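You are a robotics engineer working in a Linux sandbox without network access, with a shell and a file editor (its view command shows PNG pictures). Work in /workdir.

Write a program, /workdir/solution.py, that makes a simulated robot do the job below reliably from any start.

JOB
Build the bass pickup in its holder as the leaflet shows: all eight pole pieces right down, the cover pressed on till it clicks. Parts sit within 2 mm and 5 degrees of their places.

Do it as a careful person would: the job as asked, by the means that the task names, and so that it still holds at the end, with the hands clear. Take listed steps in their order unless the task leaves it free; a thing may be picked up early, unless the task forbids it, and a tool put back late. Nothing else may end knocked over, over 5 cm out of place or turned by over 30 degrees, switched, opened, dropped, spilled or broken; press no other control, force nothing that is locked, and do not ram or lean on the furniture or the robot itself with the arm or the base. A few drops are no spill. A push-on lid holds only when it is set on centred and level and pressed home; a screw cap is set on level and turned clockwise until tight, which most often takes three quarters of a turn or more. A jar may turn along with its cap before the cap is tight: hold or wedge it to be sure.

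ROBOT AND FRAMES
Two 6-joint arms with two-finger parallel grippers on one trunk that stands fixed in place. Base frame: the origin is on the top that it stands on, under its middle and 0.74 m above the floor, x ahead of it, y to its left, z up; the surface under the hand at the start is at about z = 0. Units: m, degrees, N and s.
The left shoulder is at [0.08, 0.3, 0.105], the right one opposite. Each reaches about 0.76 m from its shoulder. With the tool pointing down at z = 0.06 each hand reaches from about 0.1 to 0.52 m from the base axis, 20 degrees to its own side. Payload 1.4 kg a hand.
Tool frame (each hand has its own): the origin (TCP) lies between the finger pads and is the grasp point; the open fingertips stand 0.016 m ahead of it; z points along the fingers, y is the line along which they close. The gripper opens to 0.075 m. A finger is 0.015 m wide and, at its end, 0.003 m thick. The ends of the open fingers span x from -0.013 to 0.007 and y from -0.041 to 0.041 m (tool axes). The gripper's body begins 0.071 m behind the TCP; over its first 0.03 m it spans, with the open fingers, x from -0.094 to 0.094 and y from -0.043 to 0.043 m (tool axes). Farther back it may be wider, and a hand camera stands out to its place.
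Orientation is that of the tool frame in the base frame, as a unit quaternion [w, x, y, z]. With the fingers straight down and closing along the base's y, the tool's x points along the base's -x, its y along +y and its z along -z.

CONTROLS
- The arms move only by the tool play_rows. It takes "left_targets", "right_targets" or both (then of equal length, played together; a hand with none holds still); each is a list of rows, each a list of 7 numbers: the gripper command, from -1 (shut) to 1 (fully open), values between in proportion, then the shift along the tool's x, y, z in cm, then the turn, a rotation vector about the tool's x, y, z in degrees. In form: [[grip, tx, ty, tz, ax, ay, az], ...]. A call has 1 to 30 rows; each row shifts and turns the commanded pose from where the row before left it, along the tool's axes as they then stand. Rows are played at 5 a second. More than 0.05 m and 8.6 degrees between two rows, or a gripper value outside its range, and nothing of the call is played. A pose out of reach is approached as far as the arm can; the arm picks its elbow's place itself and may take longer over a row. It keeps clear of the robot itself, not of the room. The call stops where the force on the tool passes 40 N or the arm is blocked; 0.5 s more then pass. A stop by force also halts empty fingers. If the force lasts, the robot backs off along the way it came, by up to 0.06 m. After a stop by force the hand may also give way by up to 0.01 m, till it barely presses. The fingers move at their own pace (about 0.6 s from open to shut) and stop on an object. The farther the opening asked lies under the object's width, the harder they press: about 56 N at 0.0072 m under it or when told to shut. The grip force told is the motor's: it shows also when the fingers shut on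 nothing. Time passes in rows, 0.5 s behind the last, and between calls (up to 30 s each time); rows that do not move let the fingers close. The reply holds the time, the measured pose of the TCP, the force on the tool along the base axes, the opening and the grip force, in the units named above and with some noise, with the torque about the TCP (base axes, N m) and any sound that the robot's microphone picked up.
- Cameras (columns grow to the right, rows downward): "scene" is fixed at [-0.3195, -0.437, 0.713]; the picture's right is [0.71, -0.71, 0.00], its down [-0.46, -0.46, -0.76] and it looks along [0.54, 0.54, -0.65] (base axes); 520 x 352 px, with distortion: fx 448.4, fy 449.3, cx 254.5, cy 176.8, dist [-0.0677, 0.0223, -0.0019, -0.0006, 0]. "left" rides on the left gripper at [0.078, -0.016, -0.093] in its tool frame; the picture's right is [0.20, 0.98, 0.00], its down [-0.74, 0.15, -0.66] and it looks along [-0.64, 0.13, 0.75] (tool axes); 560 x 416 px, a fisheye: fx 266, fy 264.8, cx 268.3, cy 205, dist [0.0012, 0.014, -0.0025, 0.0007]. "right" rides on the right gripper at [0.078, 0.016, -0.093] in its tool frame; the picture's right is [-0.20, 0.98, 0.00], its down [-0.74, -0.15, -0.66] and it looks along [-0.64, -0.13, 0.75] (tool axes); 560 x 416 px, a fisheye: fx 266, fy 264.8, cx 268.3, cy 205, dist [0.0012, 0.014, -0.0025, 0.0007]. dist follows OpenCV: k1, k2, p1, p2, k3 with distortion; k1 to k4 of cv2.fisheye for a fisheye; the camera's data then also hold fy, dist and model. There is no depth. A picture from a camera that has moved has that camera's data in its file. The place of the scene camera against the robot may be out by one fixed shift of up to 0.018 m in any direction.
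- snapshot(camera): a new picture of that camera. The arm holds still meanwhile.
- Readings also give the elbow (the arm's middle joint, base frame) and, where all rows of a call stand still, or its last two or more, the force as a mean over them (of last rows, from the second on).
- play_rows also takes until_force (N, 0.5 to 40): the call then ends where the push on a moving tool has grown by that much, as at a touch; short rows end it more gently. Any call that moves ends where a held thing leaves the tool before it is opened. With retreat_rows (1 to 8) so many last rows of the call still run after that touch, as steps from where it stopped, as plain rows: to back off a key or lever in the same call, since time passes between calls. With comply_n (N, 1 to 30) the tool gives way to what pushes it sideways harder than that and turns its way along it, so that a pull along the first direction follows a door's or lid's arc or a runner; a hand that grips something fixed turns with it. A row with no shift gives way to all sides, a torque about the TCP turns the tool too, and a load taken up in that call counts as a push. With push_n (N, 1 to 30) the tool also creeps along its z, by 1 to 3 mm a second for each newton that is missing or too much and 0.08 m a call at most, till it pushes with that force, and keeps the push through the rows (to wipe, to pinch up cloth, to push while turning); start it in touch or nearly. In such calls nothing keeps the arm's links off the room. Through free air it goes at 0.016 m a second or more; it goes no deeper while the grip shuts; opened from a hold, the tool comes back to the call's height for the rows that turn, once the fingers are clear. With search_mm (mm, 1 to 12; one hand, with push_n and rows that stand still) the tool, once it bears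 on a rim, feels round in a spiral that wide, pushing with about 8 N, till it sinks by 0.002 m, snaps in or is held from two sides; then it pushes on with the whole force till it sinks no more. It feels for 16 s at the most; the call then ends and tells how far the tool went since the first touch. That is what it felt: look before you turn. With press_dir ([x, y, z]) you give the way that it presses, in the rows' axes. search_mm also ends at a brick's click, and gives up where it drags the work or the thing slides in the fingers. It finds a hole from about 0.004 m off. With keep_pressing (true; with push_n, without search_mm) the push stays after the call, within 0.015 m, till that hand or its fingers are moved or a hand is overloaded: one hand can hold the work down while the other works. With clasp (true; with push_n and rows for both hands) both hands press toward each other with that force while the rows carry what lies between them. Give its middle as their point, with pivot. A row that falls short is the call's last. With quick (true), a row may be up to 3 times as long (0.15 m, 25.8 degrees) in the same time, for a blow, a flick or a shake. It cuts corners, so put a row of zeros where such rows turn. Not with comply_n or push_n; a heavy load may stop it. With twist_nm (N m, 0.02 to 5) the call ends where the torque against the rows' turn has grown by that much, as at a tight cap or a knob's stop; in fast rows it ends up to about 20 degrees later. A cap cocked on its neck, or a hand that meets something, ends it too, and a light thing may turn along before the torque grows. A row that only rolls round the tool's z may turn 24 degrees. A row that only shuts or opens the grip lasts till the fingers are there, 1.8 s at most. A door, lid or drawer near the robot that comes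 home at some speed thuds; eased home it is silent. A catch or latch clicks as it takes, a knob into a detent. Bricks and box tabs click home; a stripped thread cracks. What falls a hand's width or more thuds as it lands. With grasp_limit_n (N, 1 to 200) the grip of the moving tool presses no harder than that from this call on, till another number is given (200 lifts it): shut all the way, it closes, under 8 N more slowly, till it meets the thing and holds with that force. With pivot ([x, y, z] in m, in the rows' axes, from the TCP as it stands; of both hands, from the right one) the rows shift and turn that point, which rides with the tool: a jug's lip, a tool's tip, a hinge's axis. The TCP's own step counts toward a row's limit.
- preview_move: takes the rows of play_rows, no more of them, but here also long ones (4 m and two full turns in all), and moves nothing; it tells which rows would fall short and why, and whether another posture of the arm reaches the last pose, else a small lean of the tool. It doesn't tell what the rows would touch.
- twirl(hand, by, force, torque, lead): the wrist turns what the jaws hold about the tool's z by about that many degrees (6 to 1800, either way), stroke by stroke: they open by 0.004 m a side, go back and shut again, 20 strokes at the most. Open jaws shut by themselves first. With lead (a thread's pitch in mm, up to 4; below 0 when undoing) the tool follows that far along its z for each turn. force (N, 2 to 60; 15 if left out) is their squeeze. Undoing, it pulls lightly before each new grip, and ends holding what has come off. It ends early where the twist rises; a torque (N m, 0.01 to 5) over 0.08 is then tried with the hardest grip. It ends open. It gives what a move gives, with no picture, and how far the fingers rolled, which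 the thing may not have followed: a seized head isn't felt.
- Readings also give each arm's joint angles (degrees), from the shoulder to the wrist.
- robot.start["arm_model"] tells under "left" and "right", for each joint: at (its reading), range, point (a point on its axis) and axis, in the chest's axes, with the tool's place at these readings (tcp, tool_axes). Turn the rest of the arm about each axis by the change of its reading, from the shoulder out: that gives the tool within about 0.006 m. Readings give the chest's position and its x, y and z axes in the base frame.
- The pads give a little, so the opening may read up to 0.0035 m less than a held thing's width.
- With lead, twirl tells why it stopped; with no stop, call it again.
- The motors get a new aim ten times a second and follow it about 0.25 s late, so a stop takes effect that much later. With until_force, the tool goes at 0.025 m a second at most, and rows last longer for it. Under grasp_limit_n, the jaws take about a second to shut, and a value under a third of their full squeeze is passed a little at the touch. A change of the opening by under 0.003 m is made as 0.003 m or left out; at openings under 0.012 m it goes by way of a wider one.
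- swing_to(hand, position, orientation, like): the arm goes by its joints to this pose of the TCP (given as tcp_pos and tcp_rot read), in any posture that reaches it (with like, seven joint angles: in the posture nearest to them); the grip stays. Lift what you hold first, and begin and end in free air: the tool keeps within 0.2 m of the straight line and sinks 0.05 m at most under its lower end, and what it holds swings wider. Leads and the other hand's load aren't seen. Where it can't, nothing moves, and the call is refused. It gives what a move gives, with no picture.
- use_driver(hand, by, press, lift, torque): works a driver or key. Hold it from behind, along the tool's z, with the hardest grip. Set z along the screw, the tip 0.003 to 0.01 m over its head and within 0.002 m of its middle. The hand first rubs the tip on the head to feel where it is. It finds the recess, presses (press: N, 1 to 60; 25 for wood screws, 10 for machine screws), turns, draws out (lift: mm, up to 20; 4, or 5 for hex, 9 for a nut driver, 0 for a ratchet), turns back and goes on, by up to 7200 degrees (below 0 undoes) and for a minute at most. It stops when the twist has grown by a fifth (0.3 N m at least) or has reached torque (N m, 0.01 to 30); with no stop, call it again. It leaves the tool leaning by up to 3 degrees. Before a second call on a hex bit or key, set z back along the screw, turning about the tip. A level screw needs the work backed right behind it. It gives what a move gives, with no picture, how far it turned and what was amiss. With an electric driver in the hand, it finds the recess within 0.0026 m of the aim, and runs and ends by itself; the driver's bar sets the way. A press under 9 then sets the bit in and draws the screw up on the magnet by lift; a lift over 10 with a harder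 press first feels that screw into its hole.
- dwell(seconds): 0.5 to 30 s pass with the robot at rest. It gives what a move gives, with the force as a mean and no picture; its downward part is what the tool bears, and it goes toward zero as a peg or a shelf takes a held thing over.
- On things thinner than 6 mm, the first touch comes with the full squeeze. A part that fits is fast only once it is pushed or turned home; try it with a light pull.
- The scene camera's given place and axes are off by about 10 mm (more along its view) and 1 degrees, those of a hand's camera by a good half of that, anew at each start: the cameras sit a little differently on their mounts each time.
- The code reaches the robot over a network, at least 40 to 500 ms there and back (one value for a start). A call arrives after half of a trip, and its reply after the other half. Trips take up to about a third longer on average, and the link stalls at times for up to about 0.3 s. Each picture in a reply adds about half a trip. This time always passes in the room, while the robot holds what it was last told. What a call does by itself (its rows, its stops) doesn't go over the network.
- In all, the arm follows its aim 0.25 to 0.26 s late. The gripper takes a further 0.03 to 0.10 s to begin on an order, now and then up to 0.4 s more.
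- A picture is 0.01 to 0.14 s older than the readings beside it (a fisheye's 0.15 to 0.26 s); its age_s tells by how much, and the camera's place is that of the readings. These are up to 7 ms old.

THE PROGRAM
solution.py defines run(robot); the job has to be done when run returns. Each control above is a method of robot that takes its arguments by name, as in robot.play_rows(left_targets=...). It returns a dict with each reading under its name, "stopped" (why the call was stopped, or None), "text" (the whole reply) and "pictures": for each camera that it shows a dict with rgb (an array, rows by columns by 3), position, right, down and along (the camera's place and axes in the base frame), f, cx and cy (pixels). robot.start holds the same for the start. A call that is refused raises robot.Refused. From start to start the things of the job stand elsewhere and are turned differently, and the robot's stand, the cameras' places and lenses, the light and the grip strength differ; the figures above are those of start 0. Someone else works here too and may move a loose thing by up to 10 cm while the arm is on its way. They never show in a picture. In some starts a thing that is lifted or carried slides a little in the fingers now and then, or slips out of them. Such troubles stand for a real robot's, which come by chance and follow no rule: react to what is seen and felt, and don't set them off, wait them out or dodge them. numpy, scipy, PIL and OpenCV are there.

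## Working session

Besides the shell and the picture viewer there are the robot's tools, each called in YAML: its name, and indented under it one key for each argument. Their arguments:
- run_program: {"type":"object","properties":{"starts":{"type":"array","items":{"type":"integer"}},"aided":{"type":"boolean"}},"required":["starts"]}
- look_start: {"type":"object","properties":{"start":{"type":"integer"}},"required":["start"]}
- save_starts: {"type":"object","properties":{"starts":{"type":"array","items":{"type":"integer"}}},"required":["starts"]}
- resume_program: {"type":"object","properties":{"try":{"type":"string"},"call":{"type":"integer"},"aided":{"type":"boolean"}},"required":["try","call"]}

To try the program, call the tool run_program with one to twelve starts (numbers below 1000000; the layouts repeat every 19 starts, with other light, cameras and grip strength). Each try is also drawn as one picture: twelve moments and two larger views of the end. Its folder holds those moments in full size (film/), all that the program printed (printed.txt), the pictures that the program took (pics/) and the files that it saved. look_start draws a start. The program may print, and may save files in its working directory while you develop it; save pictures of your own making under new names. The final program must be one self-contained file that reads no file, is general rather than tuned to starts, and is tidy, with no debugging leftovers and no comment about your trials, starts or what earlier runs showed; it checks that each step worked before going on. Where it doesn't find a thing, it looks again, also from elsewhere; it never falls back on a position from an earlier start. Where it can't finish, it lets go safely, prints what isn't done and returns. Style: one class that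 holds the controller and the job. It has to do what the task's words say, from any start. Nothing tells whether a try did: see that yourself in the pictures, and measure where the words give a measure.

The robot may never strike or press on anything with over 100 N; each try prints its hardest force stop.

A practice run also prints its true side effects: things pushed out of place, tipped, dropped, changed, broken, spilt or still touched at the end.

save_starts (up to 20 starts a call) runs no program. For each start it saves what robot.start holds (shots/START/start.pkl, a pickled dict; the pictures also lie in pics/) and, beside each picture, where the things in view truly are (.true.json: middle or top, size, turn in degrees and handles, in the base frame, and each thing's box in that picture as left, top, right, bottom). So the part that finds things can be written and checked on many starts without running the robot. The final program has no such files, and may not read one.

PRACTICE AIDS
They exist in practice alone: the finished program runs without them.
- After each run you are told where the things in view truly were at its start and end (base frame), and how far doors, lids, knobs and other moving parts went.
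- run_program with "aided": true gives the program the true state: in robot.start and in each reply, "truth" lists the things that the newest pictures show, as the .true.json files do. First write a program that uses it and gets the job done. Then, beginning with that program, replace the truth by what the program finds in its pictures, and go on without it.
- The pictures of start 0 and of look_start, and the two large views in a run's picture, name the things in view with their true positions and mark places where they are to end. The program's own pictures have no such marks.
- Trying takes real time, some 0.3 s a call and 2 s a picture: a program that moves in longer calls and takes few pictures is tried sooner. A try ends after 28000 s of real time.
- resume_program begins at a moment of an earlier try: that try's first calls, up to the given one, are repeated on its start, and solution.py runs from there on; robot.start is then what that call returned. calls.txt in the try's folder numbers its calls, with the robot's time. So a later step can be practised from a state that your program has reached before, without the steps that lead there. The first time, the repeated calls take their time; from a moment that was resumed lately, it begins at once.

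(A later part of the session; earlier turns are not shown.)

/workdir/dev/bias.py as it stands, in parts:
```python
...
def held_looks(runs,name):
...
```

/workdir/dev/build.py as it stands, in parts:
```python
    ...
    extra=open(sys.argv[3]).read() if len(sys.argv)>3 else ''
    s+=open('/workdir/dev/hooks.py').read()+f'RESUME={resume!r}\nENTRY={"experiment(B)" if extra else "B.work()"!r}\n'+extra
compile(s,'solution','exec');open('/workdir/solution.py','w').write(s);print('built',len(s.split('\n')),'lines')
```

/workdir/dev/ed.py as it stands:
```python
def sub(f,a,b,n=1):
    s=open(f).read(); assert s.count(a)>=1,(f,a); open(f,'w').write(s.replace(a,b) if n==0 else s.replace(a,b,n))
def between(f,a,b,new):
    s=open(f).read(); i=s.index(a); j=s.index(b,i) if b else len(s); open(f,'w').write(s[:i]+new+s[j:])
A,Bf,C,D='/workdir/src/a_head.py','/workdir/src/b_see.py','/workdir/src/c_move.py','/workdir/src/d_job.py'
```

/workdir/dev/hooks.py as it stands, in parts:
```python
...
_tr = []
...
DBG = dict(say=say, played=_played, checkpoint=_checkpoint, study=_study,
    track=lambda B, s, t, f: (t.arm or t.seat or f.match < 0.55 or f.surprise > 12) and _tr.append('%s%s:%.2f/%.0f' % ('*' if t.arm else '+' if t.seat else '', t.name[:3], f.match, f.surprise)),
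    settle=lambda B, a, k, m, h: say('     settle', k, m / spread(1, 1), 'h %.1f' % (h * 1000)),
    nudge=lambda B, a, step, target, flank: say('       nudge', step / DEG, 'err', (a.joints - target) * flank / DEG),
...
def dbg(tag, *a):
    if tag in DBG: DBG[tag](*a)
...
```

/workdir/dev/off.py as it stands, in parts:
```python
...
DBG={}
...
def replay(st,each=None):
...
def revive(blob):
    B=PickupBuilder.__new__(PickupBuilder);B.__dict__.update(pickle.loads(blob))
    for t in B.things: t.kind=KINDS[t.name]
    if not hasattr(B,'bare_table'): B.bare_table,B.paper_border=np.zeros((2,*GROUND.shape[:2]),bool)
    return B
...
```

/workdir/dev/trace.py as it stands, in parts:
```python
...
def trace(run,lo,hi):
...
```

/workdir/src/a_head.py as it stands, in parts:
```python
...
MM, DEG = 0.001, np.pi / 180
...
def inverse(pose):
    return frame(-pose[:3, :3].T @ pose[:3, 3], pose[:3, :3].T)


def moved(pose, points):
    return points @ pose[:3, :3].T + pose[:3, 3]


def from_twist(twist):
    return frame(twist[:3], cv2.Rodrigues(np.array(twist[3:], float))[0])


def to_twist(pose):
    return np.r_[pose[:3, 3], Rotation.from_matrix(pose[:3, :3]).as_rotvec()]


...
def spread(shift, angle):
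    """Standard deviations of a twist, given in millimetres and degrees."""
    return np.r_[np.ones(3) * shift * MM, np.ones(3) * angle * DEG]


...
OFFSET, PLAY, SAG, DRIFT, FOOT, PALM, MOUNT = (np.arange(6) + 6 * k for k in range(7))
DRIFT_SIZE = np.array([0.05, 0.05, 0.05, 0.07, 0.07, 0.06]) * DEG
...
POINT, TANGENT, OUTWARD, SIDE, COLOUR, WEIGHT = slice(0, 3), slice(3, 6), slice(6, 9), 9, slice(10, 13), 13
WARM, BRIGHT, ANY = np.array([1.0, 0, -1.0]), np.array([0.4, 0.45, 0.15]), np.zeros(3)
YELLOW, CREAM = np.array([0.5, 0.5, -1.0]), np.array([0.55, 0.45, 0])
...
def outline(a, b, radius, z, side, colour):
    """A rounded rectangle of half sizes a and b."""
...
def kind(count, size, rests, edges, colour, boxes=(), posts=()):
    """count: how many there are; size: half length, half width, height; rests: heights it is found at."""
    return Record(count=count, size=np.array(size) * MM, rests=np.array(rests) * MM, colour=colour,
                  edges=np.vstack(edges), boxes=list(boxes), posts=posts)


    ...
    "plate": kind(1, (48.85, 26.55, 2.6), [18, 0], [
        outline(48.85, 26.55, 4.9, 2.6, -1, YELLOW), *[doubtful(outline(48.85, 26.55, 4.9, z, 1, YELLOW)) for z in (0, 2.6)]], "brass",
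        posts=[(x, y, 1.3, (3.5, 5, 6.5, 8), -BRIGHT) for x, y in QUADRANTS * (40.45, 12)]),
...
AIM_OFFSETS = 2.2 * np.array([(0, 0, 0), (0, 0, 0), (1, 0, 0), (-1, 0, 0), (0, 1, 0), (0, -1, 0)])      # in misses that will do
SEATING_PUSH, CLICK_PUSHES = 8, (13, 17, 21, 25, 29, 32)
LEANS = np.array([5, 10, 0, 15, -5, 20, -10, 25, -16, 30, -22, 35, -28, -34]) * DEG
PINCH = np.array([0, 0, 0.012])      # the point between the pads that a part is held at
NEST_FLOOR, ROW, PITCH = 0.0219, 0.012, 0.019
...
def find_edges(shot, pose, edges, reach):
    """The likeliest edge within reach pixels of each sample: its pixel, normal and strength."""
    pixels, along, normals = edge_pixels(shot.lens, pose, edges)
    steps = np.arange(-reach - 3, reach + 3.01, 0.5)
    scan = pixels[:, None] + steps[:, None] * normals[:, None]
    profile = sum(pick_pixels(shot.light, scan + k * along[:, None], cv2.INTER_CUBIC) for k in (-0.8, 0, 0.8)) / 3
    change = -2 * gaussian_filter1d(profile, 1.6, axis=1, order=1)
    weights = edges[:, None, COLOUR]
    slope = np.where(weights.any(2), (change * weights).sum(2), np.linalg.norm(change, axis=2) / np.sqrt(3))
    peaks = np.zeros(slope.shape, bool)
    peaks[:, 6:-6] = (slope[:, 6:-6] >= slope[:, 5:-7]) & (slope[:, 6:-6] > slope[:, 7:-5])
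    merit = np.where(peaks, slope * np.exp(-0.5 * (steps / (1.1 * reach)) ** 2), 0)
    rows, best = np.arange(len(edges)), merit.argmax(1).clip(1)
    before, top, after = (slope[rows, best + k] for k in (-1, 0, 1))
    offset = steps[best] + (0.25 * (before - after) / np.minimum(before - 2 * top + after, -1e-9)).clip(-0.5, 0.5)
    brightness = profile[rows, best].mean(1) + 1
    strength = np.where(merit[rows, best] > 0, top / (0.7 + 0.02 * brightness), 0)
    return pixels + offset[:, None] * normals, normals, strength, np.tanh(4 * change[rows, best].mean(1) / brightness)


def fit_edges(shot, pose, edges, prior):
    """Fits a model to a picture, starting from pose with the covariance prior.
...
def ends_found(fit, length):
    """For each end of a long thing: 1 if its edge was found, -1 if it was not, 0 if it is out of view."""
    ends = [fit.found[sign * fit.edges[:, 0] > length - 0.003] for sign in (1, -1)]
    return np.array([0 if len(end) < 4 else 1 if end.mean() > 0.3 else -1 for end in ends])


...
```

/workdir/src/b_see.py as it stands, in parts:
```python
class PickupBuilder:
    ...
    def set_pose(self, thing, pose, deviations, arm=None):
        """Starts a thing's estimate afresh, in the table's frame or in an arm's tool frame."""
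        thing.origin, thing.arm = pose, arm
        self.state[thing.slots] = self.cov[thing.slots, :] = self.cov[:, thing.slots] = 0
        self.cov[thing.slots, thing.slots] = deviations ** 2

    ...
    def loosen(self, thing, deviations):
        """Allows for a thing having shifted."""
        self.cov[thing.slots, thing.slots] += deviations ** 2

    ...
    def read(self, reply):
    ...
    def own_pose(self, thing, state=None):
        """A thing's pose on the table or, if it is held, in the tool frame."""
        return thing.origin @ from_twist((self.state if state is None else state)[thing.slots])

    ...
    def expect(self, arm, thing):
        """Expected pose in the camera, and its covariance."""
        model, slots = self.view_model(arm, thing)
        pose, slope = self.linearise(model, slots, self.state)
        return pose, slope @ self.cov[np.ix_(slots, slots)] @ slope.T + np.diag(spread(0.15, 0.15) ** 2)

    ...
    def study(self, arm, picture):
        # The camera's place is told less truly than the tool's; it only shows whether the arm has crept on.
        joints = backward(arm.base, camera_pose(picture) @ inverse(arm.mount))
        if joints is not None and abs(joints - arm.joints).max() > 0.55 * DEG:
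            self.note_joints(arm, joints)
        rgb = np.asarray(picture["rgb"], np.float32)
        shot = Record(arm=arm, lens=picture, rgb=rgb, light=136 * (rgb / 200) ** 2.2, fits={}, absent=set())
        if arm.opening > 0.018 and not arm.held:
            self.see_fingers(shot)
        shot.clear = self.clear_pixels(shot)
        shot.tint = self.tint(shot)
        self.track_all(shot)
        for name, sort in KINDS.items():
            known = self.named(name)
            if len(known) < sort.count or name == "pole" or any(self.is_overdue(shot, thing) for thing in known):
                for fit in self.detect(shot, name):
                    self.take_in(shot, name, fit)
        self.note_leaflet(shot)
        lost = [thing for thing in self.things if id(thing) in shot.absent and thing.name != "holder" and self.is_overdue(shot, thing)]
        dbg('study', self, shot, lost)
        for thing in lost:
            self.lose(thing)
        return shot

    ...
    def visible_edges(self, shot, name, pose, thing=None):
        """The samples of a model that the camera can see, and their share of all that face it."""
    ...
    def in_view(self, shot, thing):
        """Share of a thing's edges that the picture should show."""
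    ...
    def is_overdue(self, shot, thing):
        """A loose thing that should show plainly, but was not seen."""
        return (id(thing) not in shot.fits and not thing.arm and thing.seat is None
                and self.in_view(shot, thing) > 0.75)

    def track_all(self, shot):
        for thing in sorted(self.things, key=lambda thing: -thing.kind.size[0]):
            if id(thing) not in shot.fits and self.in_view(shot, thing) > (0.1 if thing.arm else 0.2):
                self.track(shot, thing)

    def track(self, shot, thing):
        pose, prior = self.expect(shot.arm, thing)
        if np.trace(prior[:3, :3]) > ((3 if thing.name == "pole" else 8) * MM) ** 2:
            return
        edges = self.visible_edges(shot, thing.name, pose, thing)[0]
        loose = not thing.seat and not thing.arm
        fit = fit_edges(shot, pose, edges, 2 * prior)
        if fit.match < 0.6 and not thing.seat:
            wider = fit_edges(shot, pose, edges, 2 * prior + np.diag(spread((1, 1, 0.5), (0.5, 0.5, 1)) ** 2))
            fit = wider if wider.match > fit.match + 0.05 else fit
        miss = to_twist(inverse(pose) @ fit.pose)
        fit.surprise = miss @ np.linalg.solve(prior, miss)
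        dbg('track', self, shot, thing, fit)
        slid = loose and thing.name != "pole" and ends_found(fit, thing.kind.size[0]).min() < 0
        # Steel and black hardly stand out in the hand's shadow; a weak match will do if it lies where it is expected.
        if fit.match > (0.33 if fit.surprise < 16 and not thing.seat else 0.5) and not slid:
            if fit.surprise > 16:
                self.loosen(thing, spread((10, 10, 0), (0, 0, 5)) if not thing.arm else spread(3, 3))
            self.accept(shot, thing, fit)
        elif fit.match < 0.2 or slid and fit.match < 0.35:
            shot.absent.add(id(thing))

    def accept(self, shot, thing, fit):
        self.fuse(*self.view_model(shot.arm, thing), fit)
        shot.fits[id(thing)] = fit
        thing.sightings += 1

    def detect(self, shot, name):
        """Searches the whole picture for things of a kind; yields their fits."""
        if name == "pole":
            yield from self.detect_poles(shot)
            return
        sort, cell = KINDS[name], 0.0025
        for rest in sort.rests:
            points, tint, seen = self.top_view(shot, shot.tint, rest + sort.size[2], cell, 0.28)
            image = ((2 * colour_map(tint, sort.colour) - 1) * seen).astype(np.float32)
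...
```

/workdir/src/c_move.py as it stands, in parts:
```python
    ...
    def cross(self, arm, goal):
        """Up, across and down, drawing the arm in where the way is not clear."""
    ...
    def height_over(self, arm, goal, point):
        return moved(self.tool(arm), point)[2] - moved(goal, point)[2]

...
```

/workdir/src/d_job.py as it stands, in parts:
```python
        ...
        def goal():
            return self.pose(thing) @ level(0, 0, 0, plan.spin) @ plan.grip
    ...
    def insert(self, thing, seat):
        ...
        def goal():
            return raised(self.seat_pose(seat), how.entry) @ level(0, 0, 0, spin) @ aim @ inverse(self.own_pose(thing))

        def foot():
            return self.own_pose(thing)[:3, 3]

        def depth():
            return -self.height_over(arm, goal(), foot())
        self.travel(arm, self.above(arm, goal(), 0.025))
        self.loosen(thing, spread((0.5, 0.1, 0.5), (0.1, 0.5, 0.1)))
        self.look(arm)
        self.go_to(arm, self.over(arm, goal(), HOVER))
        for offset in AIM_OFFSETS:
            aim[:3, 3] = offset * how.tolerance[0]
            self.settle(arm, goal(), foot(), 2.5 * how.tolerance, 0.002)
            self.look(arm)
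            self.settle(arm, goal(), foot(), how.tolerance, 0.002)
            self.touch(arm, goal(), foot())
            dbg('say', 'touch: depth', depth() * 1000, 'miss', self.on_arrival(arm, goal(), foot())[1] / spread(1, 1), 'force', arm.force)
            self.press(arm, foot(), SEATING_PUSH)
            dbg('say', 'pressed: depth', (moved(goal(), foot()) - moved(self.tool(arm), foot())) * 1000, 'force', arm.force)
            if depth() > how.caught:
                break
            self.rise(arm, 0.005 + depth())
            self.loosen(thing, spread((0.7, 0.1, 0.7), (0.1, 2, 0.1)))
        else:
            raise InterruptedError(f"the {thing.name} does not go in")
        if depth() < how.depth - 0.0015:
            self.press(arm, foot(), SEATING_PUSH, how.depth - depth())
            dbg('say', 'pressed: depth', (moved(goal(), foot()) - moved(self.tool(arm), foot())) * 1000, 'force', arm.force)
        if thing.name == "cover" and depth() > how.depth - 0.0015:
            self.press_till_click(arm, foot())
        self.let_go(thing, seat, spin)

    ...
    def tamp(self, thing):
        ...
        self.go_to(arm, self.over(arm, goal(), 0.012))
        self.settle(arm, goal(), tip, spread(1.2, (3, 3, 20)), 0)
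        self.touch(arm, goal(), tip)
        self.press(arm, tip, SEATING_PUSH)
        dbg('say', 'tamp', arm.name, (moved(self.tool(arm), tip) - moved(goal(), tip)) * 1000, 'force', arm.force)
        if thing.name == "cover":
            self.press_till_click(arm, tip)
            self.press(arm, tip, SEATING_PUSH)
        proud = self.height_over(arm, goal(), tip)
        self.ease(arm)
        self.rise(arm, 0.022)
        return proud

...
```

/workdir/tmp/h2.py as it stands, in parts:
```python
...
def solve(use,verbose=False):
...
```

View /workdir/tmp/a.png

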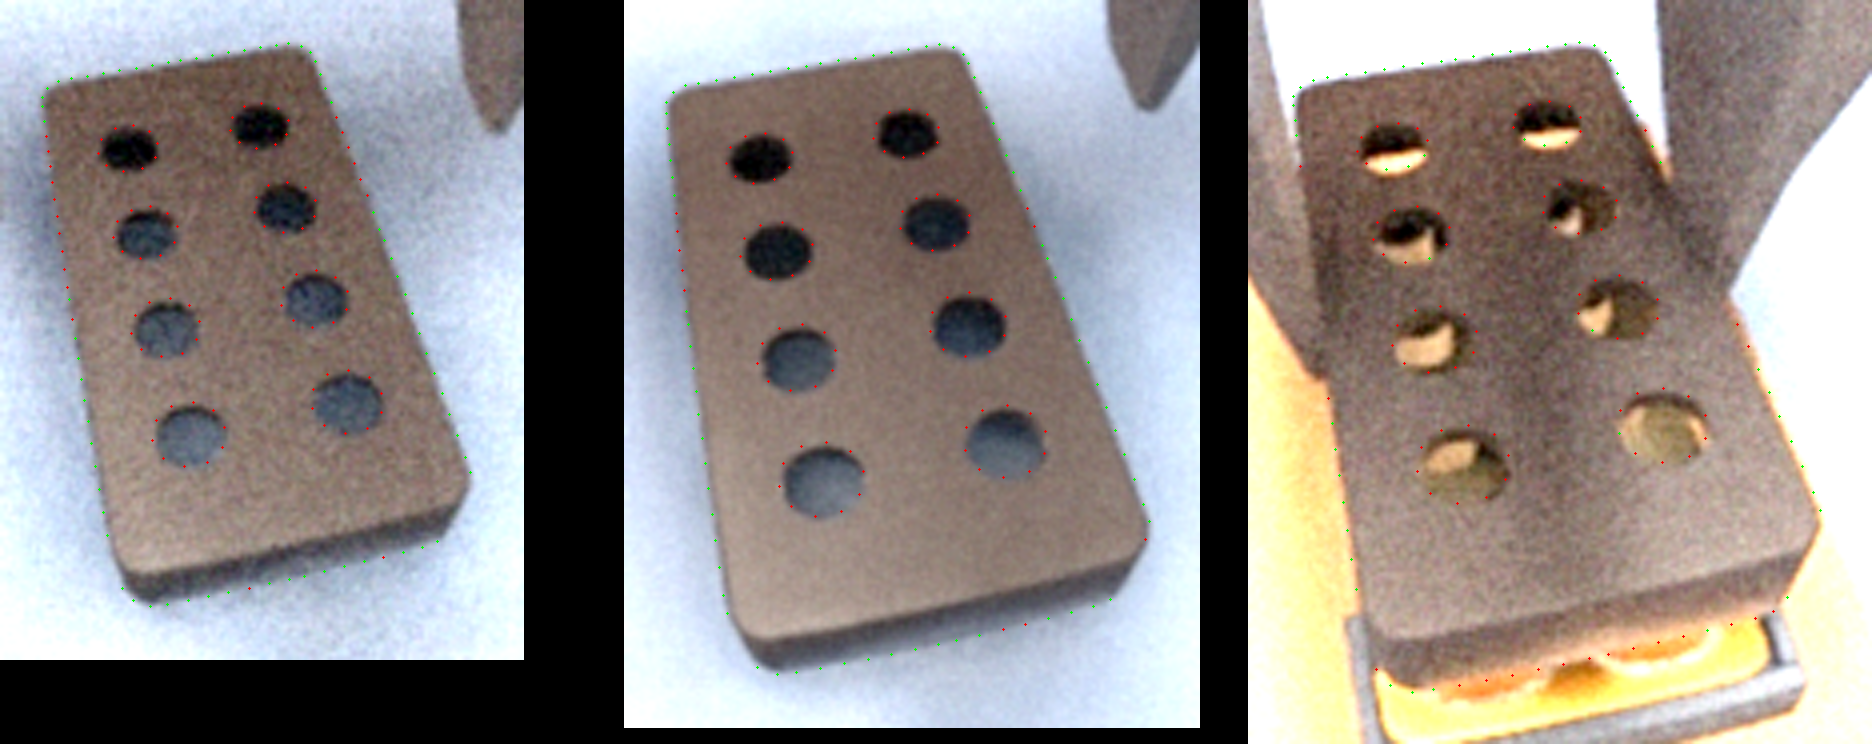

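```bash
cd /workdir; cat > tmp/e1.py <<'E'
exec(open('/workdir/dev/ed.py').read())
sub(A,'top / (0.7 + 0.02 * brightness)','top / (np.minimum(0.7, 0.17 * np.sqrt(brightness.clip(1))) + 0.02 * brightness)')
sub(A,'outline(48.85, 26.55, 4.9, 2.6, -1, YELLOW)','outline(48.85, 26.55, 4.9, 2.6, -1, ANY)')
E
python3 tmp/t5.py 0 > tmp/o0.txt 2>&1 & python3 tmp/t5.py 1 > tmp/o1.txt 2>&1; wait; cat tmp/t5.py; cat tmp/o0.txt tmp/o1.txt | cut -c1-170 | sort -n > tmp/before.txt;  python3 tmp/e1.py; python3 tmp/t5.py 0 > tmp/o0.txt 2>&1 & python3 tmp/t5.py 1 > tmp/o1.txt 2>&1; wait; cat tmp/o0.txt tmp/o1.txt | cut -c1-170 | sort -n > tmp/after.txt; head -30 tmp/before.txt; echo; head -30 tmp/after.txt
```

```text
exec(open('dev/off.py').read())
NM={'pickup baseplate':'plate','pickup coil':'coil','pickup cover':'cover','pole block':'block','pole piece':'pole'}
sur=[];det=[]
DBG['track']=lambda B,s,t,f:sur.append((t.name,f.match,f.surprise))
DBG['detect']=lambda B,s,n,g,sc,f:f and det.append((n,g[:3,3],f.match,0,np.linalg.norm(f.pose[:3,3])))
DBG['study']=lambda B,s,l:l and print('    lost',[(t.name,B.pose(t)[:2,3]) for t in l])
alld=[]
for st in range(int(sys.argv[1]),19,2):
    det.clear();t0=time.time();B,tr=replay(st)
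    tr=[t for t in json.load(open(glob.glob(f'shots/{st}/pics/*scene.true.json')[0]))['things']]+tr
    T={}
    for u in tr: T[u['name'],tuple(np.round(u['centre'][:2],2))]=u
    miss=[];err=[];used=set()
    for u in T.values():
        if u['name'] in NM:
            c=[(np.linalg.norm(B.pose(t)[:2,3]-u['centre'][:2]),id(t)) for t in B.named(NM[u['name']])]
            if c and min(c)[0]<0.01: err.append(min(c)[0]);used.add(min(c)[1])
            else: miss.append((NM[u['name']],u['centre'][:2]))
    for d in det:
        c=[np.linalg.norm(d[1][:2]-u['centre'][:2]) for u in T.values() if NM.get(u['name'])==d[0]]
        alld.append((d[0],bool(c) and min(c)<0.02,*d[2:]))
    lf=B.find_leaflet();u=[u for u in T.values() if u['name']=='leaflet'][0];y=u['yaw']*DEG+np.pi/2
    print(st,'%.0fs'%(time.time()-t0),'maxerr %.1f'%(1000*max(err)),'miss',miss,'false',[(t.name,B.pose(t)[:3,3],t.sightings) for t in B.things if id(t) not in used and t.name!='holder'],
      'leaf',lf and (moved(inverse(level(*u['centre'][:2],0,y)),lf[0][:3,3])[:2]*1000,round((yaw_of(lf[0])-y)/DEG,1),round(lf[1],3)),flush=True)
for n in ('plate','pole'):
    a=np.array([s[1:] for s in sur if s[0]==n])
    print(n,len(a),'match',np.percentile(a[:,0],[2,5,10,25,50]),'surprise',np.percentile(a[:,1],[50,75,90,97]))
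    for ok in (True,False):
        a=np.array([d[2:] for d in alld if d[0]==n and d[1]==ok])
        if len(a): print('  det',ok,len(a),np.percentile(a[:,0],[0,5,10,25,50,75,90,100]))
  det False 19 [0.11 0.12 0.13 0.15 0.25 0.33 0.38 0.54]
  det False 23 [0.02 0.11 0.14 0.17 0.21 0.36 0.47 0.6 ]
  det False 29 [0.02 0.03 0.03 0.08 0.19 0.34 0.42 0.67]
  det False 31 [0.01 0.02 0.03 0.09 0.19 0.42 0.47 0.51]
  det True 11 [0.17 0.44 0.7  0.93 0.97 1.   1.   1.  ]
  det True 15 [0.62 0.74 0.83 0.93 0.97 0.98 0.99 1.  ]
  det True 75 [0.59 0.66 0.7  0.77 0.85 0.9  0.95 1.  ]
  det True 81 [0.67 0.72 0.75 0.79 0.86 0.93 0.96 1.  ]
0 4s maxerr 2.8 miss [] false [] leaf (array([-95.95,  -0.04]), np.float64(-0.0), np.float64(0.219))
plate 19 match [0.9  0.92 0.94 0.95 0.97] surprise [ 8.5  11.04 16.35 19.86]
plate 23 match [0.83 0.89 0.9  0.94 0.97] surprise [ 9.87 12.34 15.93 17.09]
pole 154 match [0.02 0.28 0.58 0.68 0.77] surprise [ 1.94  4.29 11.32 18.79]
pole 162 match [0.42 0.57 0.64 0.71 0.8 ] surprise [ 1.84  4.91 12.57 20.19]
1 5s maxerr 2.1 miss [] false [('pole', array([ 0.27, -0.25, -0.  ]), 2)] leaf (array([-96.16,   4.22]), np.float64(-1.0), np.float64(0.216))
2 6s maxerr 2.5 miss [] false [] leaf (array([-93.43,  -3.53]), np.float64(1.0), np.float64(0.219))
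3 4s maxerr 8.7 miss [] false [('pole', array([ 0.23,  0.01, -0.  ]), 2), ('pole', array([0.32, 0.04, 0.  ]), 1)] leaf (array([-96.07,  -3.32]), np.float64(-1.0), np.floa
4 5s maxerr 4.1 miss [] false [] leaf (array([-95.82,   1.53]), np.float64(0.0), np.float64(0.222))
5 5s maxerr 2.6 miss [] false [] leaf (array([-95.07,  -1.  ]), np.float64(0.0), np.float64(0.228))
6 5s maxerr 1.6 miss [] false [] leaf (array([-93.05,  -1.17]), np.float64(0.0), np.float64(0.219))
7 5s maxerr 1.1 miss [] false [] leaf (array([-92.91,  -1.  ]), np.float64(0.0), np.float64(0.222))
8 5s maxerr 1.7 miss [] false [] leaf (array([-95.34,  10.35]), np.float64(0.0), np.float64(0.225))
9 5s maxerr 2.4 miss [] false [] leaf (array([-98.,  -7.]), np.float64(0.0), np.float64(0.225))
10 5s maxerr 2.0 miss [] false [] leaf (array([-93.78,   1.32]), np.float64(0.0), np.float64(0.219))
11 4s maxerr 1.9 miss [] false [] leaf (array([-94.31,   3.02]), np.float64(0.0), np.float64(0.225))
12 4s maxerr 1.4 miss [] false [] leaf (array([-95.13,   3.85]), np.float64(-0.0), np.float64(0.219))
13 5s maxerr 2.3 miss [] false [] leaf (array([-95.47,   1.34]), np.float64(-1.0), np.float64(0.222))
14 4s maxerr 2.1 miss [] false [] leaf (array([-96.27,  -4.43]), np.float64(1.0), np.float64(0.222))
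15 5s maxerr 2.3 miss [('pole', [0.135, -0.079])] false [] leaf (array([-94.98,   2.29]), np.float64(0.0), np.float64(0.216))
16 5s maxerr 1.1 miss [] false [('pole', array([0.26, 0.18, 0.  ]), 2)] leaf (array([-93.95,  -1.67]), np.float64(-1.0), np.float64(0.222))
17 4s maxerr 3.9 miss [] false [] leaf (array([-93.37,  -4.07]), np.float64(1.0), np.float64(0.219))

    lost [('pole', array([ 0.17, -0.03]))]
  det False 17 [0.12 0.12 0.14 0.16 0.23 0.35 0.45 0.55]
  det False 24 [0.02 0.11 0.15 0.18 0.24 0.43 0.47 0.6 ]
  det False 32 [0.02 0.02 0.03 0.09 0.25 0.46 0.53 0.71]
  det False 51 [0.04 0.06 0.09 0.2  0.32 0.45 0.58 0.94]
  det True 12 [0.93 0.94 0.95 0.96 0.98 1.   1.   1.  ]
  det True 13 [0.19 0.26 0.31 0.69 0.95 1.   1.   1.  ]
  det True 76 [0.61 0.67 0.71 0.78 0.85 0.89 0.95 1.  ]
  det True 83 [0.68 0.73 0.75 0.79 0.86 0.93 0.96 1.  ]
0 4s maxerr 2.8 miss [] false [] leaf (array([-95.95,  -0.04]), np.float64(-0.0), np.float64(0.219))
plate 18 match [0.81 0.87 0.9  0.93 0.99] surprise [ 9.39 12.38 17.42 18.86]
plate 21 match [0.9  0.93 0.94 0.96 0.97] surprise [ 6.98 10.12 19.09 20.15]
pole 157 match [0.06 0.21 0.51 0.68 0.75] surprise [ 2.2   5.92 13.89 22.59]
pole 171 match [0.06 0.26 0.53 0.68 0.79] surprise [ 2.23  5.35 15.61 24.3 ]
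1 4s maxerr 2.8 miss [] false [('pole', array([ 0.39, -0.26, -0.  ]), 1)] leaf (array([-96.16,   4.22]), np.float64(-1.0), np.float64(0.216))
2 6s maxerr 5.8 miss [('pole', [0.173, -0.027])] false [('pole', array([ 0.21, -0.09, -0.  ]), 3), ('pole', array([ 0.32, -0.32, -0.  ]), 1)] leaf (array([-94.24,  -0.03]
3 5s maxerr 8.7 miss [] false [('pole', array([ 0.23,  0.01, -0.  ]), 2), ('pole', array([0.32, 0.04, 0.  ]), 1)] leaf (array([-96.07,  -3.32]), np.float64(-1.0), np.floa
4 5s maxerr 4.1 miss [] false [] leaf (array([-95.82,   1.53]), np.float64(0.0), np.float64(0.222))
5 5s maxerr 2.5 miss [] false [] leaf (array([-94.31,   2.16]), np.float64(-1.0), np.float64(0.222))
6 5s maxerr 1.6 miss [] false [] leaf (array([-93.05,  -1.17]), np.float64(0.0), np.float64(0.219))
7 5s maxerr 1.0 miss [] false [] leaf (array([-92.91,  -1.  ]), np.float64(0.0), np.float64(0.222))
8 4s maxerr 1.9 miss [] false [] leaf (array([-95.34,  13.35]), np.float64(0.0), np.float64(0.228))
9 8s maxerr 1.8 miss [('plate', [0.276, 0.207])] false [] leaf (array([-94., -10.]), np.float64(0.0), np.float64(0.222))
10 5s maxerr 1.9 miss [] false [] leaf (array([-93.78,   1.32]), np.float64(0.0), np.float64(0.219))
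11 4s maxerr 1.8 miss [] false [] leaf (array([-94.31,   3.02]), np.float64(0.0), np.float64(0.225))
12 4s maxerr 1.5 miss [] false [] leaf (array([-95.13,   3.85]), np.float64(-0.0), np.float64(0.219))
13 5s maxerr 2.4 miss [] false [] leaf (array([-95.47,   1.34]), np.float64(-1.0), np.float64(0.222))
14 5s maxerr 2.1 miss [] false [] leaf (array([-96.27,  -4.43]), np.float64(1.0), np.float64(0.222))
15 6s maxerr 2.3 miss [] false [] leaf (array([-94.98,   2.29]), np.float64(0.0), np.float64(0.216))
16 5s maxerr 1.2 miss [] false [('pole', array([0.26, 0.18, 0.  ]), 2)] leaf (array([-93.95,  -1.67]), np.float64(-1.0), np.float64(0.222))
```

```bash
cd /workdir; sed -i 's/outline(48.85, 26.55, 4.9, 2.6, -1, ANY)/outline(48.85, 26.55, 4.9, 2.6, -1, YELLOW)/' src/a_head.py; sed -i 's/,\s*$/,/; s/^      .leaf.,lf.*$/      flush=True)/' tmp/t5.py; python3 tmp/t5.py 0 > tmp/o0.txt 2>&1 & python3 tmp/t5.py 1 > tmp/o1.txt 2>&1; wait; cat tmp/o0.txt tmp/o1.txt | cut -c1-170 | sort -n | grep -v 'miss \[\] false \[\]'
cat > tmp/h8.py <<'E'
import sys; ARG=sys.argv[1:]; sys.argv=sys.argv[:1]
exec(open('dev/bias.py').read())
RUNS=[os.path.basename(d) for d in sorted(glob.glob('runs/021_start*'))]
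def held_shots(name,limit=2):
    shots=[];eps={}
    for l in held_looks(RUNS,name):
        B=revive(l[3]);arm=B.arms[l[4]['camera']=='right'];eps.setdefault((l[0],arm.held.slots[0]),[]).append(l)
    for L in eps.values():
        B0=revive(L[0][3]);o=B0.own_pose(B0.arms[L[0][4]['camera']=='right'].held)
        for run,n,_,blob,k,r in L[:limit]:
            B=revive(blob);arm=B.arms[k['camera']=='right'];t=arm.held
            B.set_pose(t,o,spread((.7,.3,.7),(.3,.7,.3)),arm);B.detect=lambda *a:[];B.note_leaflet=lambda s:0;B.track_all=lambda s:0
            s=B.study(arm,r['pictures'][arm.name]);shots.append((run,n,B,arm,t,s))
    return shots
if ARG[:1]==['pol']:
  for name in ('coil','cover','plate'):
    shots=held_shots(name)
    for v in ('as is','any far','any all'):
        out=[]
        for run,n,B,arm,t,s in shots:
            pose,_=B.expect(arm,t);ed=B.visible_edges(s,name,pose,t)[0]
            if v=='any far': ed[ed[:,SIDE]<0,COLOUR]=0
            if v=='any all': ed[:,COLOUR]=0
            f=fit_edges(s,pose,ed,np.diag(spread((1,.5,1),(.4,2,.4))**2));out.append(np.r_[to_twist(inverse(pose)@f.pose)/spread(1,1),f.match])
        out=np.array(out);print(name,v,'median',np.median(out,0),'mad',1.48*np.median(abs(out-np.median(out,0)),0),'pair rms',np.sqrt(((out[1::2]-out[::2])**2).mean(0))[:6])
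E
python3 tmp/h8.py pol
```

```text
    lost [('pole', array([ 0.17, -0.03]))]
    lost [('pole', array([ 0.32, -0.32]))]
  det False 18 [0.12 0.12 0.14 0.17 0.23 0.34 0.38 0.52]
  det False 23 [0.02 0.12 0.13 0.17 0.22 0.41 0.48 0.6 ]
  det False 29 [0.02 0.03 0.03 0.08 0.21 0.33 0.43 0.67]
  det False 31 [0.01 0.02 0.03 0.09 0.19 0.42 0.47 0.52]
  det True 11 [0.18 0.44 0.7  0.93 0.97 1.   1.   1.  ]
  det True 15 [0.62 0.74 0.83 0.93 0.97 0.98 0.99 1.  ]
  det True 76 [0.61 0.67 0.71 0.77 0.85 0.89 0.95 0.97]
  det True 86 [0.68 0.72 0.75 0.79 0.86 0.93 0.96 1.  ]
plate 19 match [0.9  0.92 0.94 0.95 0.97] surprise [ 8.53 11.38 16.34 20.05]
plate 22 match [0.82 0.89 0.9  0.93 0.98] surprise [ 9.73 11.93 14.5  16.62]
pole 157 match [0.06 0.21 0.51 0.68 0.75] surprise [ 2.2   5.93 12.74 21.8 ]
pole 190 match [0.1  0.15 0.23 0.64 0.75] surprise [ 1.78  6.32 17.   35.32]
1 5s maxerr 2.8 miss [] false [('pole', array([ 0.39, -0.26, -0.  ]), 1)]
2 6s maxerr 3.6 miss [('pole', [0.173, -0.027])] false [('pole', array([ 0.37, -0.24,  0.  ]), 1), ('pole', array([ 0.21, -0.09, -0.  ]), 2), ('pole', array([ 0.31, -0.16
3 5s maxerr 8.7 miss [] false [('pole', array([ 0.23,  0.01, -0.  ]), 2), ('pole', array([0.32, 0.04, 0.  ]), 1)]
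16 5s maxerr 1.2 miss [] false [('pole', array([0.26, 0.18, 0.  ]), 2)]
coil as is median [-0.47 -0.11  0.59  0.05  0.26  0.01  0.86] mad [0.26 0.05 0.31 0.04 0.19 0.23 0.04] pair rms [0.11 0.02 0.1  0.02 0.08 0.04]
coil any far median [-0.47 -0.11  0.63  0.06  0.26  0.05  0.95] mad [0.25 0.05 0.28 0.04 0.18 0.22 0.03] pair rms [0.1  0.02 0.1  0.03 0.07 0.04]
coil any all median [-0.51 -0.12  0.63  0.06  0.27  0.05  0.95] mad [0.33 0.04 0.27 0.05 0.15 0.2  0.02] pair rms [0.11 0.03 0.11 0.03 0.08 0.04]
cover as is median [ 0.4   0.01 -0.05 -0.11  0.28 -0.08  0.6 ] mad [0.41 0.05 0.18 0.12 0.09 0.11 0.08] pair rms [0.37 0.05 0.14 0.09 0.11 0.05]
cover any far median [ 0.38  0.02 -0.04 -0.11  0.29 -0.09  0.59] mad [0.39 0.05 0.21 0.09 0.09 0.12 0.06] pair rms [0.34 0.06 0.13 0.1  0.14 0.05]
cover any all median [ 0.5  -0.01 -0.12 -0.15  0.31 -0.09  0.61] mad [0.42 0.04 0.06 0.09 0.09 0.11 0.06] pair rms [0.11 0.03 0.19 0.07 0.13 0.04]
plate as is median [ 0.15 -0.09  0.15 -0.11 -0.46  0.04  0.61] mad [0.41 0.06 0.79 0.11 0.7  0.21 0.09] pair rms [0.48 0.16 1.58 0.22 2.22 0.18]
plate any far median [-0.02 -0.14  0.06 -0.09  0.16  0.02  0.75] mad [0.29 0.05 0.39 0.2  0.25 0.23 0.08] pair rms [0.36 0.16 0.5  0.16 1.3  0.29]
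plate any all median [-0.02 -0.11  0.1  -0.12  0.21 -0.05  0.76] mad [0.43 0.04 0.38 0.19 0.22 0.17 0.07] pair rms [0.32 0.21 0.57 0.16 1.35 0.32]
```

```bash
cd /workdir; cat > tmp/t7.py <<'E'
exec(open('dev/off.py').read())
L=[]
DBG['track']=lambda B,s,t,f:L.append('%s:%.2f/%.0f'%(t.name[:3],f.match,f.surprise))
DBG['fingers']=lambda B,s,f:L.append('F%.2f %s'%(f.match,(B.state[s.arm.slots[MOUNT]][:3]*1000).round(1)))
DBG['detect']=lambda B,s,n,g,sc,f:f and f.match>0.55 and L.append('D%s:%.2f(%.0f,%.0f,%.0f)'%(n[:3],f.match,*g[:3,3]*1000))
def each(B,s,k): print(k,s.arm.name,' '.join(L));L.clear()
B,tr=replay(int(sys.argv[1]),each)
E
python3 tmp/t7.py 2; sed -i 's/np.minimum(0.7, 0.17 \* np.sqrt(brightness.clip(1)))/np.minimum(0.7, 9.17 * np.sqrt(brightness.clip(1)))/' src/a_head.py; python3 tmp/t7.py 2;  sed -i 's/np.minimum(0.7, 9.17/np.minimum(0.7, 0.17/' src/a_head.py
```

```text
0 left F0.99 [0. 0. 0.] Dcoi:0.99(434,27,0)
1 left F1.00 [ 2.   5.4 13.1]
2 left F0.79 [ 2.   5.4 13.1] Dcoi:1.00(398,188,0) Dpla:0.94(193,218,18)
3 left Dhol:0.97(310,34,0) Dcoi:1.00(415,33,0) Dcov:0.97(407,-165,0)
4 left hol:0.96/31 coi:1.00/21 coi:1.00/26 Dblo:0.98(301,-167,0) Dcov:0.99(411,-167,0) Dpol:0.78(175,-25,0) Dpol:0.77(214,-91,0)
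5 left hol:0.88/15 pla:0.95/11 coi:1.00/3 coi:1.00/3
6 right F0.72 [0. 0. 0.] Dblo:0.97(297,-181,0) cov:1.00/1 Dpol:0.81(367,-229,0) Dpol:0.70(319,-317,0) Dpol:0.86(319,-161,4) Dpol:0.75(319,-125,4)
7 right F0.96 [ -0.3   0.3 -16.8] pol:0.55/15 pol:0.27/6 Dpol:0.93(323,-324,0) pol:0.22/7 Dpol:0.93(374,-237,0) pol:0.22/7
8 right F0.98 [ -0.2   0.4 -16.8] blo:0.99/33 cov:1.00/24 pol:0.86/17 pol:0.13/10 Dpol:0.93(203,-208,0) pol:0.12/10
9 right hol:0.98/54 blo:0.99/36 pol:0.10/1 pol:0.28/23 pol:0.21/0 pol:0.27/1 Dpol:0.78(223,-176,0) pol:0.10/1 pol:0.23/6 pol:0.21/1 pol:0.22/1 Dpol:0.80(199,-95,0) pol:0.10/1 pol:0.26/25 pol:0.21/1 pol:0.22/1 Dpol:0.75(307,-164,4) pol:0.10/1 pol:0.26/25 pol:0.16/1 pol:0.27/1 Dpol:0.89(307,-128,4) pol:0.10/1 pol:0.26/25 pol:0.15/1 pol:0.28/1
10 right hol:0.97/57 blo:0.98/44 cov:1.00/21 coi:1.00/25 pol:0.16/0 pol:0.25/3 pol:0.89/14 pol:0.29/44 pol:0.62/6 pol:0.57/60 Dpol:0.71(365,-229,0) pol:0.74/0 pol:0.15/9
11 right hol:0.98/18 blo:0.98/24 cov:0.98/13 coi:0.99/12 pol:0.71/0 pol:0.64/34 pol:0.75/37 pol:0.73/8 pol:0.55/69 pol:0.77/110 pol:0.02/0 pol:0.24/105
0 left F0.98 [0. 0. 0.] Dcoi:0.99(434,27,0)
1 left F1.00 [ 2.   5.4 13.1]
2 left F0.79 [ 2.   5.4 13.1] Dcoi:1.00(398,188,0) Dpla:0.94(193,218,18)
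3 left Dhol:0.97(310,34,0) Dcoi:1.00(415,33,0) Dcov:0.76(407,-165,0)
4 left hol:0.96/31 coi:1.00/21 coi:1.00/26 Dblo:0.98(301,-167,0) Dcov:0.59(411,-167,0) Dpol:0.80(175,-25,0) Dpol:0.77(214,-91,0)
5 left hol:0.85/15 pla:0.95/10 coi:1.00/3 coi:1.00/3
6 right F0.71 [0. 0. 0.] Dblo:0.97(297,-181,0) Dcov:0.65(408,-190,0) Dpol:0.68(368,-229,0) Dpol:0.67(319,-316,0) Dpol:0.86(319,-161,4) Dpol:0.75(319,-125,4)
7 right F0.96 [ -0.4   0.2 -16.7] Dpol:0.93(318,-317,0) pol:0.91/19
8 right F0.98 [ -0.3   0.3 -16.9] blo:0.99/9 pol:0.88/3 Dcov:0.75(411,-190,0) Dpol:0.93(207,-207,0)
9 right hol:0.98/1 blo:0.99/6 cov:0.87/1 coi:0.99/4 pol:0.24/0 pol:0.80/4 pol:0.71/3 pol:0.89/1 Dpol:0.78(235,-173,0) pol:0.16/0
10 right hol:0.97/32 blo:1.00/27 cov:0.82/28 coi:1.00/35 pol:0.70/13 pol:0.93/32 pol:0.96/36
11 right hol:0.99/8 blo:1.00/4 cov:0.78/2 coi:0.99/6 pol:0.78/9 pol:0.88/3 pol:0.57/8 pol:0.84/3 pol:0.70/1
```

```bash
cd /workdir; for d in runs/021_start*; do echo -n "${d#*start}: "; grep ' look ' $d/log.txt | sed 's/\[T-E[^]]*\][^]]*\]//g' | awk '{s="";for(i=4;i<=NF;i++){split($i,a,"/"); if(a[2]>16) s=s" "$i}; if(s!="") printf "%s%s;",$1,s}'; echo; done | cut -c1-420
```

```text
19: 31 *pla:0.72/31;76 +pla:0.79/18;150 +pol:0.53/22;164 +pol:0.83/26;173 hol:0.97/18 +coi:1.00/22;
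20: 30 *pla:0.47/171;108 +coi:0.97/26;200 +pla:0.91/17;203 +pla:0.88/17;244 cov:0.44/45;270 +cov:0.50/18;
25: 
26: 30 *pla:0.60/127;96 *pla:0.62/46;99 *pla:0.57/170;194 +pol:0.96/17;330 cov:0.42/50;
27: 21 pol:0.23/22 pol:0.23/30;29 hol:0.91/21;132 pol:0.30/59;159 pol:0.28/26;178 pol:0.46/26;180 pol:0.38/24;186 pol:0.36/35;199 pol:0.21/31;218 pol:0.43/81;227 pol:0.51/101;
28: 79 +coi:0.80/18;136 +coi:0.95/22;244 +pol:0.90/31;
29: 29 *pla:0.50/31;40 *pla:0.61/17;86 hol:0.98/17;
30: 34 *pla:0.53/30;90 pol:0.68/17;100 +pol:0.92/22;113 +pol:0.92/18;125 +pol:0.96/18;
31: 194 hol:0.99/19;228 +pol:0.70/20;241 cov:0.61/21;
32: 102 +coi:1.00/23;113 pol:0.84/20;247 cov:0.62/27;
33: 19 pol:0.36/98;31 *pla:0.62/81;56 pol:0.18/29;63 pol:0.26/27;69 pol:0.30/37;100 *pla:0.61/41;121 pol:0.19/25;130 pol:0.29/30;178 +pol:0.86/17;180 hol:0.91/18 blo:0.99/18 cov:0.94/21;198 +pol:0.79/23;200 hol:0.99/50 blo:0.98/47 +coi:0.99/67 +coi:0.93/56;208 +pol:0.81/26;218 +pol:0.79/18;237 +pla:0.62/28 +pol:0.82/28;
34: 31 hol:0.94/23 *pla:0.62/25 coi:1.00/29 coi:1.00/23;
```

```bash
cd /workdir; cat > tmp/e1.py <<'E'
exec(open('/workdir/dev/ed.py').read())
between(Bf,'    def track_all(self, shot):','    def accept(','''    def track_all(self, shot):
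        for thing in sorted(self.things, key=lambda thing: -thing.kind.size[0]):
            if id(thing) not in shot.fits and self.in_view(shot, thing) > (0.1 if thing.arm else 0.2):
                pose, prior = self.expect(shot.arm, thing)
                if thing.arm:
                    self.track_held(shot, thing, pose, prior)
                elif np.trace(prior[:3, :3]) < ((3 if thing.name == "pole" else 8) * MM) ** 2:
                    self.track(shot, thing, pose, prior)

    def track(self, shot, thing, pose, prior):
        edges = self.visible_edges(shot, thing.name, pose, thing)[0]
        fit = fit_edges(shot, pose, edges, 2 * prior)
        if fit.match < 0.6 and not thing.seat:
            wider = fit_edges(shot, pose, edges, 2 * prior + np.diag(spread((1, 1, 0.5), (0.5, 0.5, 1)) ** 2))
            fit = wider if wider.match > fit.match + 0.05 else fit
        miss = to_twist(inverse(pose) @ fit.pose)
        surprising = miss @ np.linalg.solve(prior, miss) > 16
        fit.surprise = miss @ np.linalg.solve(prior, miss)  #D
        dbg('track', self, shot, thing, fit)
        if thing.seat or thing.name == "holder":
            if fit.match > (0.8 if surprising else 0.5):
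                if surprising and not thing.seat:
                    self.cov[shot.arm.slots[DRIFT], shot.arm.slots[DRIFT]] += (2 * DRIFT_SIZE) ** 2
                self.accept(shot, thing, fit)
            return
        # Steel hardly stands out in the hand's shadow; a weak match will do if it lies where it is expected.
        enough = 0.6 if surprising or np.linalg.norm(miss[:3]) > 0.002 else 0.36
        shifted_lengthwise = thing.name != "pole" and ends_found(fit, thing.kind.size[0]).min() < 0
        if fit.match > enough and not shifted_lengthwise:
            if surprising:
                self.loosen(thing, spread((10, 10, 0), (0, 0, 5)))
            self.accept(shot, thing, fit)
        elif fit.match < 0.36:
            shot.absent.add(id(thing))

    def slides(self, thing):
        """The twists of a held part as it slides a millimetre forward or down, or swings by a degree about the pinch."""
        pinch = moved(inverse(self.own_pose(thing)), PINCH)
        return np.array([spread((1, 0, 0), 0), spread((0, 0, -1), 0), np.r_[np.cross(pinch, (0, 1, 0)), 0, 1, 0] * DEG])

    def slide_doubt(self, thing, amounts):
        twists = self.slides(thing) * np.array(amounts)[:, None]
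        return twists.T @ twists

    def allow_slide(self, thing, amounts):
        self.cov[np.ix_(thing.slots, thing.slots)] += self.slide_doubt(thing, amounts)

    def track_held(self, shot, thing, pose, prior):
        """A held part lies in the hand's shadow, so its colours are not relied on, and it may have slid or swung."""
        def fit_from(start, doubt):
            edges = self.visible_edges(shot, thing.name, start, thing)[0]
            edges[:, COLOUR] = ANY
            return fit_edges(shot, start, edges, doubt) if len(edges) > 5 else Record(match=0)
        fit = fit_from(pose, 2 * prior)
        if fit.match < 0.85:
            doubt = prior + self.slide_doubt(thing, (0.7, 1, 1.5))
            starts = [pose @ from_twist((0, drop, swing) @ self.slides(thing)) for drop in (0, 2.5, 5, 7.5) for swing in range(-12, 13, 4)]
            best = max((fit_from(start, doubt) for start in starts), key=lambda other: other.match)
            dbg('held', self, thing, fit, best, pose)
            if best.match > max(fit.match + 0.15, 0.5):
                self.allow_slide(thing, (1.5, 10, 15))
                fit = best
        if fit.match > 0.36:
            fit.surprise = 0  #D
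            dbg('track', self, shot, thing, fit)
            self.accept(shot, thing, fit)

''')
sub(Bf,'''        lost = [thing for thing in self.things if id(thing) in shot.absent and thing.name != "holder" and self.is_overdue(shot, thing)]
''','''        lost = [thing for thing in self.things if id(thing) in shot.absent and self.is_overdue(shot, thing)]
''')
sub(D,'''        self.loosen(thing, spread((0.5, 0.1, 0.5), (0.1, 0.5, 0.1)))
''','''        self.allow_slide(thing, (0.5, 0.5, 0.5))
''')
sub(D,'''            self.loosen(thing, spread((0.7, 0.1, 0.7), (0.1, 2, 0.1)))
''','''            self.allow_slide(thing, (0.5, 0.5, 1.2))
''')
sub(D,'''        proud = self.height_over(arm, goal(), tip)
''','''        proud = self.height_over(arm, goal(), tip) + TIP_GIVE
''')
sub(A,'SEATING_PUSH, CLICK_PUSHES = 8, (13, 17, 21, 25, 29, 32)\n','SEATING_PUSH, CLICK_PUSHES = 8, (13, 17, 21, 25, 29, 32)\nTIP_GIVE = 0.001      # how far the fingertips yield under the seating push\n')
sub('/workdir/dev/hooks.py',"    settle=lambda","    held=lambda B, t, f, b, p: b.match > f.match + 0.08 and _tr.append('SLID%s %.2f>%.2f %s' % ('!' if b.match > max(f.match + 0.15, 0.5) else '?', f.match, b.match, (to_twist(inverse(p) @ b.pose) / spread(1, 1))[[0, 2, 4]])),\n    settle=lambda")
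E
python3 tmp/e1.py
cat > tmp/h9.py <<'E'
exec(open('tmp/h8.py').read())
import copy
rng=np.random.default_rng(0)
for name in ARG:
    shots=held_shots(name);shots=shots[::4] if name=='pole' else shots;E=[];gain=[];t0=time.time()
    for run,n,B,arm,t,s in shots:
        o=B.own_pose(t);st,cov=B.state.copy(),B.cov.copy()
        def go(p):
            B.state,B.cov=st.copy(),cov.copy();B.set_pose(t,p,spread((.6,.25,.6),(.3,.6,.3)),arm);s.fits.clear();B.track_held(s,t,*B.expect(arm,t));return B.own_pose(t)
        got=[];DBG['held']=lambda B,t,f,b,p:got.append((f.match,b.match))
        ref=go(o);d=to_twist(inverse(o)@ref)/spread(1,1)
        if got: gain.append(got[0][1]-got[0][0])
        if got and gain[-1]>0.15: print('  jump',run,n,np.round(got[0],2),d)
        sl=np.array([0,rng.uniform(0,6),rng.uniform(-9,9)])*[1,rng.random()<.7,rng.random()<.6]
        B.set_pose(t,ref,spread(1,1),arm);p=ref@inverse(from_twist(sl@B.slides(t)));got.clear()
        e=to_twist(inverse(ref)@go(p))/spread(1,1);E.append(e)
        if abs(e[0])>0.8 or abs(e[2])>1.2 or abs(e[4])>2: print('  bad',run,n,sl[1:],e[[0,2,4]],np.round(got,2))
    print(name,len(shots),'gain',np.percentile(gain,[50,75,90,100]) if gain else '','median err',np.median(abs(np.array(E)),0),'%.1fs'%((time.time()-t0)/len(shots)/2))
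E
python3 tmp/h9.py plate coil > tmp/o0.txt 2>&1 & python3 tmp/h9.py cover pole > tmp/o1.txt 2>&1; wait; cat tmp/o0.txt tmp/o1.txt
```

```text
  bad 021_start19 28 [ 3.82 -4.14] [0.05 2.9  3.05] [[0.7  0.81]]
  bad 021_start19 31 [4.88 0.  ] [-0.7   2.45  1.97] [[0.76 0.81]]
  bad 021_start28 30 [ 3.43 -3.21] [0.04 1.41 1.67] [[0.78 0.85]]
plate 24 gain [0.02 0.03 0.04 0.06] median err [0.08 0.02 0.09 0.09 0.1  0.04] 0.3s
  bad 021_start20 66 [ 0.   -4.65] [-0.93  0.84  1.11] []
  bad 021_start25 47 [ 0.75 -3.81] [-1.11  1.06  1.05] []
  bad 021_start29 84 [ 1.92 -5.62] [-1.53  1.44  1.45] []
  bad 021_start32 75 [5.96 5.06] [-0.86  0.78  0.48] [[0.35 0.99]]
  bad 021_start33 121 [ 0.  -3.2] [-0.81  0.73  0.79] []
coil 48 gain  median err [0.42 0.07 0.43 0.04 0.29 0.07] 0.1s
  bad 021_start19 236 [4.88 0.  ] [-0.82  1.2   0.08] [[0.54 0.6 ]]
cover 24 gain [0.01 0.01 0.02 0.03] median err [0.1  0.02 0.17 0.06 0.04 0.02] 0.3s
  bad 021_start19 198 [0.24 4.18] [-0.25 -0.51  5.52] [[0.7  0.87]]
  bad 021_start20 117 [ 0.   -7.81] [-0.42 -0.23  5.31] [[0.56 0.86]]
  bad 021_start20 200 [ 0.   -4.65] [-0.89  0.26  4.64] [[0.83 0.9 ]]
  bad 021_start25 96 [ 0.75 -3.81] [-1.16  0.61  3.95] [[0.81 0.81]]
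  bad 021_start25 171 [0.   2.28] [ 0.49 -0.01 -2.13] [[0.67 0.71]]
  bad 021_start25 208 [0.   1.69] [ 0.15 -0.71  4.11] [[0.68 0.88]]
  bad 021_start26 177 [2.44 0.  ] [-0.4  -0.64  4.67] [[0.73 0.89]]
  bad 021_start26 300 [ 0.   -6.72] [-1.55  0.2   6.74] [[0.75 0.75]]
  bad 021_start27 88 [ 2.28 -0.  ] [-0.84  1.28 -0.5 ] [[0.8 0.9]]
  bad 021_start27 124 [ 4.65 -0.  ] [-1.45  3.54 -0.2 ] [[0.64 0.75]]
  bad 021_start27 159 [5.29 0.  ] [-0.85  0.71  0.26] [[0.21 0.94]]
  bad 021_start28 198 [3.37 1.41] [-0.99  1.86 -1.48] []
  bad 021_start29 155 [0.   4.91] [-0.72  0.3   4.55] [[0.7  0.94]]
  bad 021_start29 193 [ 1.92 -5.62] [-2.11  1.16  5.7 ] [[0.63 0.78]]
  bad 021_start30 87 [3.   4.39] [-0.35  1.73 -4.1 ] []
  bad 021_start31 135 [ 0.   -3.28] [-0.57  0.19  3.79] []
  bad 021_start31 171 [3.04 5.21] [-0.18  1.83 -5.11] [[0.65 0.79]]
  bad 021_start33 198 [ 0.  -3.2] [-0.51  0.01  2.82] [[0.82 0.91]]
  bad 021_start33 237 [ 2.17 -1.49] [-1.42  1.02  1.08] [[0.76 0.9 ]]
  bad 021_start34 160 [0.   4.56] [-0.69 -0.05  2.24] [[0.53 0.81]]
  bad 021_start34 195 [5.18 0.  ] [-0.03 -0.41  3.69] [[0.2  0.69]]
pole 48 gain [0.07 0.09 0.11 0.13] median err [0.25 0.04 0.24 0.04 0.88 0.  ] 0.1s
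```

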